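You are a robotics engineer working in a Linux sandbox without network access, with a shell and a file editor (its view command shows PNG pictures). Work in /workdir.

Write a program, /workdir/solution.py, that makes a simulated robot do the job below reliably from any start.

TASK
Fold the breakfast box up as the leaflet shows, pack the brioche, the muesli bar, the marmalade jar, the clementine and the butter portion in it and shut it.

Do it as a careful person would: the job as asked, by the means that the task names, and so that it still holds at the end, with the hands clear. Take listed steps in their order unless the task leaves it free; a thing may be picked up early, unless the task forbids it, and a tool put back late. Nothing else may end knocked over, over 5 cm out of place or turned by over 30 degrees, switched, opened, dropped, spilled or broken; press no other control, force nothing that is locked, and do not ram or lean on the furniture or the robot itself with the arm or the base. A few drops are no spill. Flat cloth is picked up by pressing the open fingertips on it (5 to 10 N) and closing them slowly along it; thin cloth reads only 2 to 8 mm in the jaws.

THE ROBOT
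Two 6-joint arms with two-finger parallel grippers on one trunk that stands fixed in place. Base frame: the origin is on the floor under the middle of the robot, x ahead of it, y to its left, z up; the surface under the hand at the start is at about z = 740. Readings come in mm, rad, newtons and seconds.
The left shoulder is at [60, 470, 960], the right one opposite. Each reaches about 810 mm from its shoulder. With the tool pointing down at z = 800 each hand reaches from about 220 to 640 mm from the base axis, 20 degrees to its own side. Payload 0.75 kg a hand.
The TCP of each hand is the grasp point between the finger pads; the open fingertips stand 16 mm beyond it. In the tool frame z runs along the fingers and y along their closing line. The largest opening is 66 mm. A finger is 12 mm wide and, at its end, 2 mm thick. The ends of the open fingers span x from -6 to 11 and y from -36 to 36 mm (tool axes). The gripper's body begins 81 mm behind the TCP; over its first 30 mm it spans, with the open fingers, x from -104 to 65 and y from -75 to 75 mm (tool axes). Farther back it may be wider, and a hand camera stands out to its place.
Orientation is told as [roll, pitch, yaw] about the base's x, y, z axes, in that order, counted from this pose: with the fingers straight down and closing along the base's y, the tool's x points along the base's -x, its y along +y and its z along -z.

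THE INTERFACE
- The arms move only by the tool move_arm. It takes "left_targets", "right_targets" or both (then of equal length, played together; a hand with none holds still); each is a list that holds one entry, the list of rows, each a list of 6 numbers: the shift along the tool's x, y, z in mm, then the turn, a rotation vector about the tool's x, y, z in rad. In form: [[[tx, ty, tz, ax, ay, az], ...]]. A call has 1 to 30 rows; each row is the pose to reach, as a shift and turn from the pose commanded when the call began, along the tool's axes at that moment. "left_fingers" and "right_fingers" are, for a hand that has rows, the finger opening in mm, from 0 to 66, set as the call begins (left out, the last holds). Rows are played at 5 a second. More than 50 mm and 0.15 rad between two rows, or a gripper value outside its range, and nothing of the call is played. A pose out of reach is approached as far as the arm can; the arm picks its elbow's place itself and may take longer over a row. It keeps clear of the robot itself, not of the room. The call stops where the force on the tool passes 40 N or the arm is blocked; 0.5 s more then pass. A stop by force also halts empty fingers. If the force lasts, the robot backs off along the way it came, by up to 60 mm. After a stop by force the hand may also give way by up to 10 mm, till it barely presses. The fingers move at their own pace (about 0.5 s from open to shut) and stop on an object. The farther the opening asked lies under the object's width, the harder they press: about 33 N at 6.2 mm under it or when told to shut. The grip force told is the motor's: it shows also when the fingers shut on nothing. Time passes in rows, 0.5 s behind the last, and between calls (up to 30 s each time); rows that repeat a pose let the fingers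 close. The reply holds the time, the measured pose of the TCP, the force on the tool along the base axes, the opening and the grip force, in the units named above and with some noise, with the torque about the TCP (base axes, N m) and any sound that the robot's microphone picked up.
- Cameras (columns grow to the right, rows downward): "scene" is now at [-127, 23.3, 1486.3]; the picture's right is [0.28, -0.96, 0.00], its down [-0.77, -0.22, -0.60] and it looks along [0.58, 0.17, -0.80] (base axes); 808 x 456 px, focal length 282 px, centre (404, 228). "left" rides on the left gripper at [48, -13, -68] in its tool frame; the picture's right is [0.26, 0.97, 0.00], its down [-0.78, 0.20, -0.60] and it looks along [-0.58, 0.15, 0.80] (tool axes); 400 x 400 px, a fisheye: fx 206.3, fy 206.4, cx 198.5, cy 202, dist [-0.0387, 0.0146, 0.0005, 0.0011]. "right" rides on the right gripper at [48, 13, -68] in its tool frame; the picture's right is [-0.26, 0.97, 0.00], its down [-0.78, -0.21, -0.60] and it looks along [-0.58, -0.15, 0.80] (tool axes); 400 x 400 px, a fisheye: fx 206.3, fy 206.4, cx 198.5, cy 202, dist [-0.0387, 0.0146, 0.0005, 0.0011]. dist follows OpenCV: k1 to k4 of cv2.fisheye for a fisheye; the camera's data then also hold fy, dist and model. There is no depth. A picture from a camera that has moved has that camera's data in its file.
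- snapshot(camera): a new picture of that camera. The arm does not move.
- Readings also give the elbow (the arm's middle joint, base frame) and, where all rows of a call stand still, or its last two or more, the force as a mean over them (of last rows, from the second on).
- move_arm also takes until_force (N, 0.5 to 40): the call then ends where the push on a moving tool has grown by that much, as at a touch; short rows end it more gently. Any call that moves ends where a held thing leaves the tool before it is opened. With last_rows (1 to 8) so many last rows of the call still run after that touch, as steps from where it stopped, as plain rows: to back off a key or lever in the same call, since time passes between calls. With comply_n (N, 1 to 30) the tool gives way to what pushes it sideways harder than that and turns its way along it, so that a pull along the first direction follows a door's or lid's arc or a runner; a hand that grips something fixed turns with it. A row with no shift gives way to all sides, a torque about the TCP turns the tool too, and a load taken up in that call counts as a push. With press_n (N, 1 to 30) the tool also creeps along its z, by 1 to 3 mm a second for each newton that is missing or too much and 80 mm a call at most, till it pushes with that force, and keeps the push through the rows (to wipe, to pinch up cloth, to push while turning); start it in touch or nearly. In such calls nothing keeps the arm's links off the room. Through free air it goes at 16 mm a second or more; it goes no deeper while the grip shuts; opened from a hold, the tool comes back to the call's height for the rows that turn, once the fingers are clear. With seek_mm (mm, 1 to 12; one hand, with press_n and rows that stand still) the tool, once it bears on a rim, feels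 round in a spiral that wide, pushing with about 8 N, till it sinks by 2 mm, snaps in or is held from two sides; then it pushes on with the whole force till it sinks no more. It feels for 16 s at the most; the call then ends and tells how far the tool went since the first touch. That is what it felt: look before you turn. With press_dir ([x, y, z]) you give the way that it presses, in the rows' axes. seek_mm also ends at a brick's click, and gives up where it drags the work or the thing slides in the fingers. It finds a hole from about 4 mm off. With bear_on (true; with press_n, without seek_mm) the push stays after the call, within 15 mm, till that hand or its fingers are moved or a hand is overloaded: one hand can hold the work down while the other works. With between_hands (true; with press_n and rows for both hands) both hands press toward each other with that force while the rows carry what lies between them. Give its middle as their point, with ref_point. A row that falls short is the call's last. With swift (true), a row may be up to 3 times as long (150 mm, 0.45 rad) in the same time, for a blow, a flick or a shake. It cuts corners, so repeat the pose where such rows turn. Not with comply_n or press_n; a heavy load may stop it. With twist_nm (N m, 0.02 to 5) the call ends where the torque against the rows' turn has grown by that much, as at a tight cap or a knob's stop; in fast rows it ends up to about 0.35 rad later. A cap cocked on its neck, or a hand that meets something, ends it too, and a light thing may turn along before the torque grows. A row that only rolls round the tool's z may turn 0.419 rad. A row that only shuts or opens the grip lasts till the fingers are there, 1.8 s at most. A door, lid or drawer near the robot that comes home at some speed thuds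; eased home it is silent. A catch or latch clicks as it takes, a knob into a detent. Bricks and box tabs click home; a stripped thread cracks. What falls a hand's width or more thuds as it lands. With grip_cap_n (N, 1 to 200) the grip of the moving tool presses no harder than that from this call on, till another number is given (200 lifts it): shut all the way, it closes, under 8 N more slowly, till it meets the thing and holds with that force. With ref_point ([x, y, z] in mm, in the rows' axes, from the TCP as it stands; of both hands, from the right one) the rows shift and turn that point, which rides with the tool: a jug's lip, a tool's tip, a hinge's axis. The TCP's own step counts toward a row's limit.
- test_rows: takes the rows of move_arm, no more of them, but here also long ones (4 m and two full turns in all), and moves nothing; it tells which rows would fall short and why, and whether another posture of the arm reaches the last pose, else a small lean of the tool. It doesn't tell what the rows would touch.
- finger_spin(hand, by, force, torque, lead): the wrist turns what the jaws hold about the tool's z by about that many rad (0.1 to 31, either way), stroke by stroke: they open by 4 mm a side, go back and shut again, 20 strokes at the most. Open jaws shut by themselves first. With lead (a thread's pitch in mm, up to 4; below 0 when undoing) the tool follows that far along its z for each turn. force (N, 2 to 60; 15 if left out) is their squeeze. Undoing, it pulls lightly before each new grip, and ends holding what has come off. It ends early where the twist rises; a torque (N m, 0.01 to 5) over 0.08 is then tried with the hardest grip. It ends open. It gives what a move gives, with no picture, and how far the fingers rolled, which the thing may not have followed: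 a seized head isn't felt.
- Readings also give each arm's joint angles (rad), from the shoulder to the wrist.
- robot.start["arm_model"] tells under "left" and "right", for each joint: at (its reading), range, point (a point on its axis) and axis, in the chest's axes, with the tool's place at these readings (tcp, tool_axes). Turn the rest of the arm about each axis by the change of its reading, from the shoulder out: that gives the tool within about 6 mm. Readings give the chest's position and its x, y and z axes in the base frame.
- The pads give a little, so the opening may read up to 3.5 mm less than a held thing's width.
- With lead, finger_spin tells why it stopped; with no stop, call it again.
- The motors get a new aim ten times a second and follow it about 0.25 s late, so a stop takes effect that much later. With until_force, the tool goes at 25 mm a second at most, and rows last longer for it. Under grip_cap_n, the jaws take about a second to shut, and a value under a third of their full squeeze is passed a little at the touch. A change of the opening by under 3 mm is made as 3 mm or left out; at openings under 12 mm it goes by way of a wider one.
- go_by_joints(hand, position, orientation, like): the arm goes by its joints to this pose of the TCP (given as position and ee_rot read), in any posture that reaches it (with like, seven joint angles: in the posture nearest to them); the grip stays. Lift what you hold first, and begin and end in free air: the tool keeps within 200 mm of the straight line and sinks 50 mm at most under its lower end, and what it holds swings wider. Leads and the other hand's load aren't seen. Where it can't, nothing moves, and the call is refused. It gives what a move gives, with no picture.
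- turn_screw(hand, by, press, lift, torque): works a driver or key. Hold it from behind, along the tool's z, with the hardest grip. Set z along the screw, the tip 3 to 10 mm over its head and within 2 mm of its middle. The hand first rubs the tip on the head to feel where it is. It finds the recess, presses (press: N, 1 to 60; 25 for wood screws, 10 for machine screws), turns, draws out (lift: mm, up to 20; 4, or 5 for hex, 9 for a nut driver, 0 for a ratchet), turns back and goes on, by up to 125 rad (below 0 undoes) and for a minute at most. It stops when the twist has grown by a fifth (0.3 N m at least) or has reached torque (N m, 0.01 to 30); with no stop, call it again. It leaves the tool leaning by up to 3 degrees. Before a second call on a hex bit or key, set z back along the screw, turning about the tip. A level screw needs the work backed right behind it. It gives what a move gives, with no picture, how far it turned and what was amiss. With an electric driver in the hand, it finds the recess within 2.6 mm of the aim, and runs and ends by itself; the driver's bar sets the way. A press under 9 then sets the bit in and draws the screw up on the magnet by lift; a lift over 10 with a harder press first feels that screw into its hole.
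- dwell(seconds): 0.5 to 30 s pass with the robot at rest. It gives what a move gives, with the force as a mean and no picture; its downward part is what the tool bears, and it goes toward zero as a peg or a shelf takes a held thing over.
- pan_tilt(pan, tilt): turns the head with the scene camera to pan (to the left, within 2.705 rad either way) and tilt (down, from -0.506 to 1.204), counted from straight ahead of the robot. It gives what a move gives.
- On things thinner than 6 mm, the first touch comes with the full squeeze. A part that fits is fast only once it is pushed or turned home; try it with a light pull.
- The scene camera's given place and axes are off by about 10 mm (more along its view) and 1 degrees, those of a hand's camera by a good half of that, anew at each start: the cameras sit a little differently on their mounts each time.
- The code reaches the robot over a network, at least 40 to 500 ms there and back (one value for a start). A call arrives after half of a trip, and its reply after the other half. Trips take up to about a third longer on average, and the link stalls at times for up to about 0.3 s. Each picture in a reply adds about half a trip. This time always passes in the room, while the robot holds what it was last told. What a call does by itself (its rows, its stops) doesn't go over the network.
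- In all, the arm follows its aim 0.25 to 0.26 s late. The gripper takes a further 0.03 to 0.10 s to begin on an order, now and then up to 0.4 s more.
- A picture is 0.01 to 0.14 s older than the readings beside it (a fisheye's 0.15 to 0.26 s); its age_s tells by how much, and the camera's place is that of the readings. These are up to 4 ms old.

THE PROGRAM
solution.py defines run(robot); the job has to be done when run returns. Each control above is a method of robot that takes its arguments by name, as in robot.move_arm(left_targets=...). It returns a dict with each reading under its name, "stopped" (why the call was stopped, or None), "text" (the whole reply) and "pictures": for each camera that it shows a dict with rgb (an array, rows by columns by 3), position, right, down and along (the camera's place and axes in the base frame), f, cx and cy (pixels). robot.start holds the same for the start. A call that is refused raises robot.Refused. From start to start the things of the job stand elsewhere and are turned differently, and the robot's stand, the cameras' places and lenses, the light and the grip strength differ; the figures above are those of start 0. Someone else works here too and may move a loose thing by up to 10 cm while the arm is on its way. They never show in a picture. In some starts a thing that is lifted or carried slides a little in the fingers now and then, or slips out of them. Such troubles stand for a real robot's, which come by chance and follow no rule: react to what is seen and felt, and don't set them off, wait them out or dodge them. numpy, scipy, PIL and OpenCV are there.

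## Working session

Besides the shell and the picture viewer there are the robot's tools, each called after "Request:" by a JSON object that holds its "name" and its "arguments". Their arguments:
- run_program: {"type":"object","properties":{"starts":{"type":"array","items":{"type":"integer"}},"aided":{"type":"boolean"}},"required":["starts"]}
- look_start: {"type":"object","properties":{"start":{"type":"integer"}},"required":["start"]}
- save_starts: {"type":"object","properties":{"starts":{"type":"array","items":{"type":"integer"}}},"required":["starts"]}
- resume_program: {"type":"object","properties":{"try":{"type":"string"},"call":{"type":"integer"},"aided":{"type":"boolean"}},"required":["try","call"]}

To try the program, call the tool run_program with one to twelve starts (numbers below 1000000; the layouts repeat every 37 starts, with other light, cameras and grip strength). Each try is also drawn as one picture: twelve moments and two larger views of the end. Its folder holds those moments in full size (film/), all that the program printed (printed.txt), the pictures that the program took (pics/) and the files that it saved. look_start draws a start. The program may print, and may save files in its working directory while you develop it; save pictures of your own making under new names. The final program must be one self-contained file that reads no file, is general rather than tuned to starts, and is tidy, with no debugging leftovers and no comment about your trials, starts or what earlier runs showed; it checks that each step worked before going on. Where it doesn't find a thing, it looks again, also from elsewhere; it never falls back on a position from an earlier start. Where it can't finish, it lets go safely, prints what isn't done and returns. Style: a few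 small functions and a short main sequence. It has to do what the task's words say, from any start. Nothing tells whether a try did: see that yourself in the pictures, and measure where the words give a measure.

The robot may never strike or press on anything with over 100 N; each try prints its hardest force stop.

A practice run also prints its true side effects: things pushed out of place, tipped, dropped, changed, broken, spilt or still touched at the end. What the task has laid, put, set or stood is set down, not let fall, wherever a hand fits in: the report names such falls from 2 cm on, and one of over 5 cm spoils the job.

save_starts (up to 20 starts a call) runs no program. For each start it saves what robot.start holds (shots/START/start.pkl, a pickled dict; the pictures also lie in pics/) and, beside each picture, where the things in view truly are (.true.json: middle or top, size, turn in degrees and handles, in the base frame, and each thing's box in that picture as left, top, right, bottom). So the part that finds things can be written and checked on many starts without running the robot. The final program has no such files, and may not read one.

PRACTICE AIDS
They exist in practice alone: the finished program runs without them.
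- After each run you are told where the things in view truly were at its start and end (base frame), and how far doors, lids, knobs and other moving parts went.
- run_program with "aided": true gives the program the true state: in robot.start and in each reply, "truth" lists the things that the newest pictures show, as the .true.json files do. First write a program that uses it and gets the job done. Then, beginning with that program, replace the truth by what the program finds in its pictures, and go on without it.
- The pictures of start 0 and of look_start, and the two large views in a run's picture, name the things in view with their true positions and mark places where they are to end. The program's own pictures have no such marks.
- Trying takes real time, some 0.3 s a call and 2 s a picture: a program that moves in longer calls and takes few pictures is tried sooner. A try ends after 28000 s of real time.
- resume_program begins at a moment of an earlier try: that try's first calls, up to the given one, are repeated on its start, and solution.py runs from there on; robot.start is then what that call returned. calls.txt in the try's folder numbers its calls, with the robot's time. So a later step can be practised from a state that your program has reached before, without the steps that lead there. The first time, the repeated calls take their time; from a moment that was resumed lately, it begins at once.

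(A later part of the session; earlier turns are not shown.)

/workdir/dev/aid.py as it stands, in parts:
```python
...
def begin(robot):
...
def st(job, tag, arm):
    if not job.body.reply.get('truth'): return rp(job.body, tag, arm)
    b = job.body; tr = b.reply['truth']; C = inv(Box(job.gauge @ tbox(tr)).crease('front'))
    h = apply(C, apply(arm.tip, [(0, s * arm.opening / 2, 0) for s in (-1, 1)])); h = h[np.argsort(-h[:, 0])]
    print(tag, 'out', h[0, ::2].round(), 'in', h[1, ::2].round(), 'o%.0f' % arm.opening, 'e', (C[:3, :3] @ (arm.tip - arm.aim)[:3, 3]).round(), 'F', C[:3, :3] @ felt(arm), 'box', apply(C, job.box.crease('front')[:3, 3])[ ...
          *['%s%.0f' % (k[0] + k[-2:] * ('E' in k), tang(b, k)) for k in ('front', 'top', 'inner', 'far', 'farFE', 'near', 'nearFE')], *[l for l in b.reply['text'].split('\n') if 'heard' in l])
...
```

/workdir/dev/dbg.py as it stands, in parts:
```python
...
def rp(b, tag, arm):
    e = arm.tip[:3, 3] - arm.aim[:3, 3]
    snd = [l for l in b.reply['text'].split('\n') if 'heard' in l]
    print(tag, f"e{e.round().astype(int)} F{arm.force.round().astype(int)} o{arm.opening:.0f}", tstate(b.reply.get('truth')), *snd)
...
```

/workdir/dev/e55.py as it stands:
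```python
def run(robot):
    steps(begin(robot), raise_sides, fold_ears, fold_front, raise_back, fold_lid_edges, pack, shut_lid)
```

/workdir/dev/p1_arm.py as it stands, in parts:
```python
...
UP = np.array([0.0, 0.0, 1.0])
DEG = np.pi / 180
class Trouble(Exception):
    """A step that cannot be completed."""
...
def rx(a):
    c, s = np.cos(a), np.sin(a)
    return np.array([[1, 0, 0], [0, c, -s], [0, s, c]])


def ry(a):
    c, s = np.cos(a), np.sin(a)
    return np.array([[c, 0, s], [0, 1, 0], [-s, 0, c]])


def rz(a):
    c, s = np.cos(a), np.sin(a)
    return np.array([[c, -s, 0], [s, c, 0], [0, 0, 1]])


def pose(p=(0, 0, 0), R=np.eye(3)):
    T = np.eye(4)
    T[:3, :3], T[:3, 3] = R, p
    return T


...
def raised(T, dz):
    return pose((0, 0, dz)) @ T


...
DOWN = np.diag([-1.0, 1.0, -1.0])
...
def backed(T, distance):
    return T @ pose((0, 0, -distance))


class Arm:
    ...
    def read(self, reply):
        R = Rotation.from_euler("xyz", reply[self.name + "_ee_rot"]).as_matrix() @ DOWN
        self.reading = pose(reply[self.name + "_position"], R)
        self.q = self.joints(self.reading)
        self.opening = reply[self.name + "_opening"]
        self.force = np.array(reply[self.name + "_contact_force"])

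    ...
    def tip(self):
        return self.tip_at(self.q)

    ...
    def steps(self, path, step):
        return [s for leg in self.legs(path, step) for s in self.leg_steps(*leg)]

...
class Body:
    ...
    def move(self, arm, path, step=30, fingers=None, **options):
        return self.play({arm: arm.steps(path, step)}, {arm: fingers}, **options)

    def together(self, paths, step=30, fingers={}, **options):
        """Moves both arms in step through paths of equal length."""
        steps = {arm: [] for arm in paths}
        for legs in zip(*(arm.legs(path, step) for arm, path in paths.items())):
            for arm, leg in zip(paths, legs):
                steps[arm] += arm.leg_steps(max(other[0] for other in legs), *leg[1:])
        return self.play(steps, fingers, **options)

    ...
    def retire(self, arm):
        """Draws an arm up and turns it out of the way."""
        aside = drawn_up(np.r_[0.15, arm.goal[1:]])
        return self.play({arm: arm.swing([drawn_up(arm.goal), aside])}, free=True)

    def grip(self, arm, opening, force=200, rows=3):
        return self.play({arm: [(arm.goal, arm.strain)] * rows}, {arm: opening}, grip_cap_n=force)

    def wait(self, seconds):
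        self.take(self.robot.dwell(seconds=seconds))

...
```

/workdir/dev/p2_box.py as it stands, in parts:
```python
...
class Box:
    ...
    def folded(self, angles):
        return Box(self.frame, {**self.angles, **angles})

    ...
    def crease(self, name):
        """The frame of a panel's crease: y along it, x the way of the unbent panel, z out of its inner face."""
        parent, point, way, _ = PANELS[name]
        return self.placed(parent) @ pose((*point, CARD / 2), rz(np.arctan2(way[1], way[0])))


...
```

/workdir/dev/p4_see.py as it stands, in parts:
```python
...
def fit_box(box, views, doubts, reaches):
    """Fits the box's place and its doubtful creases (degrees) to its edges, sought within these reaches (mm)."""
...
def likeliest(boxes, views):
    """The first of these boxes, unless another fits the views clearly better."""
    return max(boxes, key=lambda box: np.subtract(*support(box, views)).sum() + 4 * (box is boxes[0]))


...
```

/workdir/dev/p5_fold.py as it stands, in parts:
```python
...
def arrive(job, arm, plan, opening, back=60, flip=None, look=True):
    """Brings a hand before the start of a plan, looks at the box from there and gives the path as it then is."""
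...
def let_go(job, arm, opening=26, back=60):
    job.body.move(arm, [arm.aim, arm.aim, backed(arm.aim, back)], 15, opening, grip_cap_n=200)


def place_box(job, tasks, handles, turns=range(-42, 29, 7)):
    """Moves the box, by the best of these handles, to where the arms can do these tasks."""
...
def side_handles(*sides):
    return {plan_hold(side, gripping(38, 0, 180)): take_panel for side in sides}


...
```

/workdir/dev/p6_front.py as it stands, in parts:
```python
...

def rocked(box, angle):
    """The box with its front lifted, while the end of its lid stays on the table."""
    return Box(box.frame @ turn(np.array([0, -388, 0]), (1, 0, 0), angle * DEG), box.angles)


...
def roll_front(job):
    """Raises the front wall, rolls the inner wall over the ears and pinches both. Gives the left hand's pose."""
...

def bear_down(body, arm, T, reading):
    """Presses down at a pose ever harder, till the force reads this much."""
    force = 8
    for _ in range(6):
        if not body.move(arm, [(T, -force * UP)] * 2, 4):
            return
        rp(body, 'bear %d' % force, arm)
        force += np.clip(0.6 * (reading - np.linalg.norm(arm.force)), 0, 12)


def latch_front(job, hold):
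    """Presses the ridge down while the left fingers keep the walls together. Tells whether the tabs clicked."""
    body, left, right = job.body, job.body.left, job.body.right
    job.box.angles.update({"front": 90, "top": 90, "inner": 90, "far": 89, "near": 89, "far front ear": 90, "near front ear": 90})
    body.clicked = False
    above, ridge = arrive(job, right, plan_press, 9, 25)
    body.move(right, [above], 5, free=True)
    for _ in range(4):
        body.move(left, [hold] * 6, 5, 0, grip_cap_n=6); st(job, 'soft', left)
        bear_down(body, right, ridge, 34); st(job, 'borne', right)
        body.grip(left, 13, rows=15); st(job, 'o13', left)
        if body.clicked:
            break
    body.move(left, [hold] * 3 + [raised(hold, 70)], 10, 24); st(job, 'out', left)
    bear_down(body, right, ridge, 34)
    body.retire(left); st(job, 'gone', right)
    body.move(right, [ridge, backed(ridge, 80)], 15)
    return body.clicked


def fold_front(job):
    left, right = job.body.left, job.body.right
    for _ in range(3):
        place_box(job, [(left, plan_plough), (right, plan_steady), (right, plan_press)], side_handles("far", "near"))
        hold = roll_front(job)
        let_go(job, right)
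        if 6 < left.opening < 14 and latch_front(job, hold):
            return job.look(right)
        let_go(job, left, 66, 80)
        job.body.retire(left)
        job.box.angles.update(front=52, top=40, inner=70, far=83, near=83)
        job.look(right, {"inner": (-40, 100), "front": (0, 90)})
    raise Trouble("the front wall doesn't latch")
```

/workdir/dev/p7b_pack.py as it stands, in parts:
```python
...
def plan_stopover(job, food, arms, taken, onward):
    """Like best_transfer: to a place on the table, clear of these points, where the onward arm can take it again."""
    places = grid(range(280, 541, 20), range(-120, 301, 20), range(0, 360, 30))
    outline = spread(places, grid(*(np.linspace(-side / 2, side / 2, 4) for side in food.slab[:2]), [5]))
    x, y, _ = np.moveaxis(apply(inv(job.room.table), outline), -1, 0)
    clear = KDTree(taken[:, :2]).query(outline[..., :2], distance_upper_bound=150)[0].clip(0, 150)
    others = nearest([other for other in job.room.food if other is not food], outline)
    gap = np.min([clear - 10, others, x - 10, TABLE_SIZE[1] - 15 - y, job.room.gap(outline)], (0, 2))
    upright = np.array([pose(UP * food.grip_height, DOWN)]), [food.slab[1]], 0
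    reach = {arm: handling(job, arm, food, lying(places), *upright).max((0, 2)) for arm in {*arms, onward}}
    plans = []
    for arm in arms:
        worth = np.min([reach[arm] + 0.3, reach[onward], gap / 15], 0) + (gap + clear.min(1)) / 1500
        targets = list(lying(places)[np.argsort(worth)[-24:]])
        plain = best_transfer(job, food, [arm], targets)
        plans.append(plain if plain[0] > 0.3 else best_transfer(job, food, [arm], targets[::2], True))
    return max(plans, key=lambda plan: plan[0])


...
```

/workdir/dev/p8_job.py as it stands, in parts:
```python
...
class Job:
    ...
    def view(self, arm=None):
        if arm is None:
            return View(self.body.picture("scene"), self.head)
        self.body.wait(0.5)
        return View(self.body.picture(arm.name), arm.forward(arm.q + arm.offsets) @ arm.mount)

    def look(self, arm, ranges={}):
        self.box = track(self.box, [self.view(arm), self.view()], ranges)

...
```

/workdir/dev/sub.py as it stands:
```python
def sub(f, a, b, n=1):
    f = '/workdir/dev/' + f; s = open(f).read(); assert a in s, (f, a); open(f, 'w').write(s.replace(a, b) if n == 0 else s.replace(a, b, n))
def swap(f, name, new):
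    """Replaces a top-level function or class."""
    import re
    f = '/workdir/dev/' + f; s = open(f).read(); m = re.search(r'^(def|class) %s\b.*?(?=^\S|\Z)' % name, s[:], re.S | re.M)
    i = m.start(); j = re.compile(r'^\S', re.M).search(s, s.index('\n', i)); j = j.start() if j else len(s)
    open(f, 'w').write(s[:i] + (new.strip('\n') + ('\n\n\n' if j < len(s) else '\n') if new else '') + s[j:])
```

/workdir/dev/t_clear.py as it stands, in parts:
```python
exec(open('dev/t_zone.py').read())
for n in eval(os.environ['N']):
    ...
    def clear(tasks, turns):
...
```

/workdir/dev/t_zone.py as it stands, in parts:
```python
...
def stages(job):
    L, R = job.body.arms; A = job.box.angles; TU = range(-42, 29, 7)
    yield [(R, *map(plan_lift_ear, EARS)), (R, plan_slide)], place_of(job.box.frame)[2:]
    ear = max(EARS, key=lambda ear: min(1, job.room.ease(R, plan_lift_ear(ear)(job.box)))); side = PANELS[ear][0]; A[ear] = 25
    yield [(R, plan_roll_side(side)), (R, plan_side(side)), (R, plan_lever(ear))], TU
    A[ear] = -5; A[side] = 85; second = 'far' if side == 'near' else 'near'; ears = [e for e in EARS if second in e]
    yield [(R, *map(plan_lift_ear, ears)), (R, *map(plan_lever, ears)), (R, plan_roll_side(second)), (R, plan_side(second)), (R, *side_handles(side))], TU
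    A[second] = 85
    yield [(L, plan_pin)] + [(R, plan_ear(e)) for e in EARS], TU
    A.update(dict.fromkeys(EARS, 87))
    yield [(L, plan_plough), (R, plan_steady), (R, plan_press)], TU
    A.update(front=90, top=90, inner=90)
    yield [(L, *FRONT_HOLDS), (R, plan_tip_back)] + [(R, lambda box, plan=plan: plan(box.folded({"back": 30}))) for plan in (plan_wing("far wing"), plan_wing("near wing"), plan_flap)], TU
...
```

```bash
cd /workdir; cat > /tmp/ed.py <<'EOF'
exec(open('/workdir/dev/sub.py').read())
sub('p7b_pack.py', "+ (gap + clear.min(1)) / 1500\n", "+ (gap + clear.min(1)) / 1500 - 10 * (gap < 2)\n")
swap('p6_front.py', 'plan_press', '''
def plan_press(y):
    """The right fingertips come down on the ridge of the doubled wall, the lower one near its inner edge."""
    R = ry(-3 * DEG) @ rz(13 * DEG) @ rx(-3 * DEG) @ DOWN
    return lambda box: np.array([box.crease("front") @ pose((-2, y, z), R) for z in (80, 63)])
''')
swap('p6_front.py', 'bear_down', '''
def bear_down(body, arm, T, reading):
    """Presses down at a pose ever harder, till the force reads this much. Tells whether the hand stayed on."""
    force = 8
    for _ in range(6):
        stopped = not body.move(arm, [(T, -force * UP)] * 2, 4); rp(body, 'bear %d' % force, arm)
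        if arm.tip[2, 3] < T[2, 3] - 15:
            return False
        if stopped:
            break
        force += np.clip(0.6 * (reading - np.linalg.norm(arm.force)), 0, 12)
    return True


def reach_ridge(job, y):
    above, ridge = arrive(job, job.body.right, plan_press(y), 30, 25)
    job.body.move(job.body.right, [above], 5, free=True)
    return ridge


def seat_front(job, y):
    """Presses the latched wall home and keeps it there a while, so that it stays."""
    for _ in range(3):
        ridge = reach_ridge(job, y)
        pressed = bear_down(job.body, job.body.right, ridge, 28)
        job.body.wait(6 if pressed else 0.5); st(job, 'seated', job.body.right)
        job.body.move(job.body.right, [ridge, backed(ridge, 60)], 15)
        if pressed:
            return
''')
swap('p6_front.py', 'latch_front', '''
def latch_front(job, hold):
    """Presses the ridge down while the left fingers keep the walls together. Tells whether the tabs clicked."""
    body, left, right = job.body, job.body.left, job.body.right
    job.box, body.clicked = job.box.folded(LATCHED), False
    ridge = reach_ridge(job, -75)
    for _ in range(4):
        body.move(left, [hold] * 6, 5, 0, grip_cap_n=6); st(job, 'soft', left)
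        if not bear_down(body, right, ridge, 34):
            body.move(right, [ridge, backed(ridge, 40)], 15)
            ridge = reach_ridge(job, -75)
            continue
        st(job, 'borne', right)
        body.grip(left, 13, rows=15); st(job, 'o13', left)
        if body.clicked:
            break
    body.move(left, [hold] * 3 + [raised(hold, 70)], 10, 24); st(job, 'out', left)
    body.retire(left); st(job, 'gone', right)
    body.move(right, [ridge, backed(ridge, 60)], 15)
    return body.clicked
''')
swap('p6_front.py', 'fold_front', '''
def front_holds(job):
    """Looks whether the front wall is latched or has sprung open."""
    views = [job.view(job.body.right), job.view()]
    job.box = likeliest([fit_box(job.box.folded(state), views, {}, (12, 6, 3)) for state in (LATCHED, SPRUNG)], views)
    return job.box.angles["front"] > 80


def fold_front(job):
    left, right = job.body.left, job.body.right
    for _ in range(3):
        place_box(job, [(left, plan_plough), (right, plan_steady), (right, plan_press(-75)), (right, plan_press(40))],
                  side_handles("far", "near"))
        hold = roll_front(job)
        let_go(job, right)
        if 6 < left.opening < 14 and latch_front(job, hold):
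            seat_front(job, 40)
            seat_front(job, -40)
        else:
            let_go(job, left, 66, 80)
            job.body.retire(left)
        if front_holds(job):
            return
        job.look(right, {"inner": (-40, 100), "front": (0, 90)})
    raise Trouble("the front wall doesn't latch")
''')
sub('p6_front.py', "def rocked(", '''LATCHED = {"front": 90, "top": 90, "inner": 90, "far": 89, "near": 89, "far front ear": 90, "near front ear": 90}
SPRUNG = {"front": 51, "top": 43, "inner": 69, "far": 85, "near": 85, "far front ear": 86, "near front ear": 86}


def rocked(''')
sub('t_zone.py', "(R, plan_press)]", "(R, plan_press(-75)), (R, plan_press(40))]")
EOF
python /tmp/ed.py; cat > dev/e56.py <<'EOF'
def run(robot):
    steps(begin(robot), fold_front)
EOF
./mk dev/e55.py; N='[9,10]' python dev/off.py dev/t_clear.py; ./res 109_start5:fold_front dev/e56.py
```

```text
9 | | maL1.2(540,200) brL0.8(420,220) | clL1.2(300,260) | buL1.2(280,80) | | | 8 25s
10 muL1.2(280,280) buL1.1(520,240) | | maL0.9(420,260) | | | | | 9 31s
resume 109_start5 call 315
```

Request:
{"name": "resume_program", "arguments": {"try": "109_start5", "call": 315, "aided": true}}

```text
start 5: the program ran to its end; ended at 969 s after 127 calls; force stops 1, the hardest at 41 N; side effects: none; picture: runs/110_start5/film.png
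truly, at the start (base frame, mm): breakfast box middle [334.0, -258.0, 741.0], turned -179.0 degrees; brioche middle [384.0, 14.0, 757.0], turned -96.0 degrees; breakfast box inside top [334.0, -259.0, 743.0], turned -179.0 degrees; muesli bar middle [463.0, 160.0, 749.0], turned 40.0 degrees; marmalade jar middle [603.0, -69.0, 760.0], turned -152.0 degrees; clementine middle [302.0, 114.0, 759.0], turned -75.0 degrees; butter portion middle [510.0, -24.0, 748.0], turned -29.0 degrees; breakfast box front wall middle [332.0, -132.0, 741.0], turned to -0.0 degrees (shut 90.0, open 0.0); breakfast box left side middle [465.0, -255.0, 741.0], turned to 0.0 degrees (shut 90.0, open 0.0); breakfast box wall top middle [331.0, -100.0, 741.0], turned to -0.0 degrees (shut 90.0, open 0.0); breakfast box right side middle [203.0, -260.0, 741.0], turned to -0.0 degrees (shut 90.0, open 0.0); breakfast box inner wall middle [331.0, -68.0, 741.0], turned to -0.0 degrees (shut 90.0, open 0.0); breakfast box back wall middle [336.0, -383.0, 741.0], turned to -0.0 degrees (shut 90.0, open 0.0); breakfast box left front ear middle [462.0, -133.0, 741.0], turned to -0.0 degrees (shut 90.0, open 0.0); breakfast box right front ear middle [201.0, -137.0, 741.0], turned to -0.0 degrees (shut 90.0, open 0.0); breakfast box left back ear middle [467.0, -378.0, 741.0], turned to 0.0 degrees (shut 90.0, open 0.0)
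truly, at the end (base frame, mm): breakfast box middle [447.0, -164.0, 742.0], turned 151.0 degrees; brioche middle [279.0, -36.0, 757.0], turned -93.0 degrees; breakfast box inside top [447.0, -166.0, 743.0], turned 151.0 degrees; muesli bar middle [463.0, 160.0, 749.0], turned 40.0 degrees; marmalade jar middle [680.0, -42.0, 760.0], turned -152.0 degrees; clementine middle [302.0, 114.0, 759.0], turned -75.0 degrees; butter portion middle [358.0, 36.0, 748.0], turned -60.0 degrees; breakfast box wall top middle [492.0, -82.0, 799.0], turned to 91.6 degrees (shut 90.0, open 0.0); breakfast box left front ear middle [556.0, -117.0, 771.0], turned to 89.6 degrees (shut 90.0, open 0.0); breakfast box inner wall middle [490.0, -85.0, 771.0], turned to 87.6 degrees (shut 90.0, open 0.0); breakfast box front wall middle [494.0, -79.0, 771.0], turned to 89.5 degrees (shut 90.0, open 0.0); breakfast box left side middle [537.0, -213.0, 771.0], turned to 89.5 degrees (shut 90.0, open 0.0); breakfast box right front ear middle [429.0, -47.0, 771.0], turned to 89.6 degrees (shut 90.0, open 0.0); breakfast box right side middle [358.0, -115.0, 771.0], turned to 89.5 degrees (shut 90.0, open 0.0); breakfast box left back ear middle [464.0, -285.0, 771.0], turned to 80.9 degrees (shut 90.0, open 0.0); breakfast box right back ear middle [338.0, -213.0, 771.0], turned to 84.9 degrees (shut 90.0, open 0.0)
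truly, parts that move: breakfast box front wall turns from 90 (shut) to 0 (open) degrees: -0 at the start, -2.4 to 91.7 on the way, 89.5 at the end; breakfast box left side turns from 90 (shut) to 0 (open) degrees: 0 at the start, -0.1 to 144.2 on the way, 89.5 at the end; breakfast box wall top turns from 90 (shut) to 0 (open) degrees: -0 at the start, -0 to 92.2 on the way, 91.6 at the end; breakfast box right side turns from 90 (shut) to 0 (open) degrees: -0 at the start, -0.8 to 143.7 on the way, 89.5 at the end; breakfast box inner wall turns from 90 (shut) to 0 (open) degrees: -0 at the start, -0 to 122.1 on the way, 87.6 at the end; breakfast box back wall turns from 90 (shut) to 0 (open) degrees: -0 at the start, -0.7 to 2.6 on the way, 0 at the end; breakfast box left front ear turns from 90 (shut) to 0 (open) degrees: -0 at the start, -17.9 to 148.8 on the way, 89.6 at the end; breakfast box right front ear turns from 90 (shut) to 0 (open) degrees: -0 at the start, -18.6 to 148.6 on the way, 89.6 at the end
```

```bash
cd /workdir; ./sec 110_start5 fold_front end 130 | grep -v '^full\|^[0-9]' | head -80
```

```text
== fold_front 315 t=670
frame [ 440. -180.  -21.] foot 0.6 [1.2, 0.7, 1.5, 2.9, 3.2] 1s
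  food 320 brio H 0.44 [ 3.  -3.5  3.8]
brioche left 1.20 [375.   9.  89.] [280. -40.  90.] tilt 0
grip hand[ -2.   1. -10.] box[-81. 300.  17.] yaw-87 tilt0 g3.8 e[-1  1 -4] F[ 1 -1  1] o52 box[415, -295] -7 nearFE=85 farFE=85 n
set hand[ -2.   0. -10.] box[-169.  239.   17.] yaw-86 tilt0 g3.4 e[-1 -1 -2] F[ 1 -2  2] o52 box[415, -295] -7 
  food 332 butt H 0.72 [ 3.1  2.4 -0. ]
butter portion right 1.06 [513. -22. -29.] [360.  40. -60.] tilt 18
grip hand[ 3. -0. -7.] box[ 61. 280.   8.] yaw-22 tilt0 g3.2 e[ 0 -1 -4] F[ 0 -1  2] o42 box[415, -295] -7 far=82 
set hand[ 3. -1. -7.] box[-100.  320.    8.] yaw-53 tilt0 g3.2 e[ 0 -2 -2] F[-2 -3  3] o42 box[415, -295] -7 
  food 344 marm H 0.94 [-0.4  0.5  0. ]
marmalade jar right 0.96 [602. -69.   0.] [280.  60.  90.] tilt 30
grip hand[-73.   5.  30.] box[229. 285.  20.] yaw35 tilt0 g14.7 e[-1  1 -5] F[1 1 0] o0 box[415, -295] -7 
set hand[-73.   5.  30.] box[229. 285.  20.] yaw35 tilt0 g14.7 e[-1  1 -5] F[1 1 0] o0 box[415, -295] -7 
  look 354 box[415, -295] -7 
  look 361 box[441, -180] -21 
frame [ 440. -160.  -28.] foot 1.0 [0.9, 0.9, 1.1, 2.2, 3.4] 1s
  look 365 box[441, -180] -21 
  look 372 box[441, -159] -28 far=79 
frame [ 440. -159.  -28.] foot 1.0 [1.0, 0.9, 1.1, 2.2, 3.4] 1s
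  look 377 box[441, -159] -28 
  look 399 box[442, -167] -29 nearFE=90 top=60 inner=120 front=90 farFE=90 near=88 far=88 
soft out [ 0. 34.] in [-8. 34.] o9 e [-1. -3. 10.] F [-1.3 -2.8 -5.8] box [-4.  2.] f90 t60 i119 f88 fFE90 n88 nFE90
bear 8 e[-1 -2  0] F[-10  -6  15] o30 box[447, -165, 743] -29 t1 
bear 17 e[-2 -3 -1] F[ 6  5 24] o30 box[447, -164] -29 top=61 
bear 22 e[-2 -3 -1] F[ 7  5 26] o30 box[447, -164] -29 top=65 inner=115 
bear 26 e[-2 -3 -1] F[ 5  3 28] o31 box[447, -164] -29 top=68 inner=112 
bear 29 e[-2 -3 -2] F[ 5  4 29] o31 box[447, -164] -29 top=73 inner=107 
  !! stopped in row 2 (right hand): at 41 N
bear 31 e[0 0 0] F[-8 -4  0] o30 box[447, -165] -29 top=82 inner=98  heard: click, click
borne out [-7. 61.] in [-13.  60.] o30 e [0. 0. 0.] F [ 0.3 -0.1 -4.2] box [-4.  2.] f90 t82 i98 f89 fFE90 n89 nFE90 heard: click,
o13 out [ 3. 34.] in [-10.  34.] o13 e [-2. -4. 10.] F [-0.7 -1.5 -2.9] box [-4.  2.] f90 t81 i98 f89 fFE90 n89 nFE90
out out [11. 87.] in [-13.  86.] o24 e [ 1.  2. -8.] F [-0.1 -0.2  1.1] box [-4.  2.] f90 t81 i98 f89 fFE90 n89 nFE90
gone out [-7. 62.] in [-13.  60.] o30 e [0. 0. 0.] F [ 0.6 -0.3 -5.5] box [-4.  2.] f90 t81 i98 f89 fFE90 n89 nFE90
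  look 416 box[447, -165] -29 
bear 8 e[-1 -1 -1] F[-5 -4 15] o30 box[447, -164] -29 t1 
bear 15 e[-2 -2 -1] F[ 6  5 23] o30 box[447, -164] -29 
bear 17 e[-2 -2 -1] F[-4 -5 21] o30 box[447, -164] -29 
bear 21 e[-2 -2 -1] F[ 2  4 27] o30 box[447, -164] -29 
bear 21 e[-2 -2 -1] F[-5 -6 25] o30 box[447, -164] -29 inner=96 
bear 22 e[-2 -2 -1] F[ 1  1 25] o30 box[447, -164] -29 
seated out [-0. 62.] in [-7. 61.] o30 e [-3.  1. -1.] F [  2.1  -0.4 -24. ] box [ 2. -0.] f90 t84 i95 f89 fFE90 n89 nFE90
  look 430 box[447, -165] -29 
bear 8 e[ 0 -3 -1] F[-5 -4 15] o30 box[447, -164, 744] -29 t1 
bear 15 e[-1 -4 -1] F[-2 -2 20] o30 box[447, -164] -29 
bear 20 e[-2 -5 -1] F[-3 -5 24] o30 box[447, -164] -29 top=84 
bear 22 e[-2 -5 -2] F[ 8  4 30] o30 box[447, -164] -29 top=89 inner=91 
bear 22 e[-2 -5 -2] F[ 8  5 29] o30 box[447, -164] -29 
bear 22 e[-2 -5 -2] F[ 8  6 29] o30 box[447, -164] -29 
seated out [-4. 62.] in [-10.  60.] o30 e [-5. -1. -2.] F [  1.9  -0.3 -22.2] box [0. 0.] f90 t92 i88 f90 fFE90 n90 nFE90
```

```bash
cd /workdir; python - <<'EOF'
exec(open('/workdir/dev/sub.py').read())
sub('p6_front.py', "job.body.right, ridge, 28)", "job.body.right, ridge, 31)")
EOF
./mk dev/e55.py
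```

```text
(no output)
```

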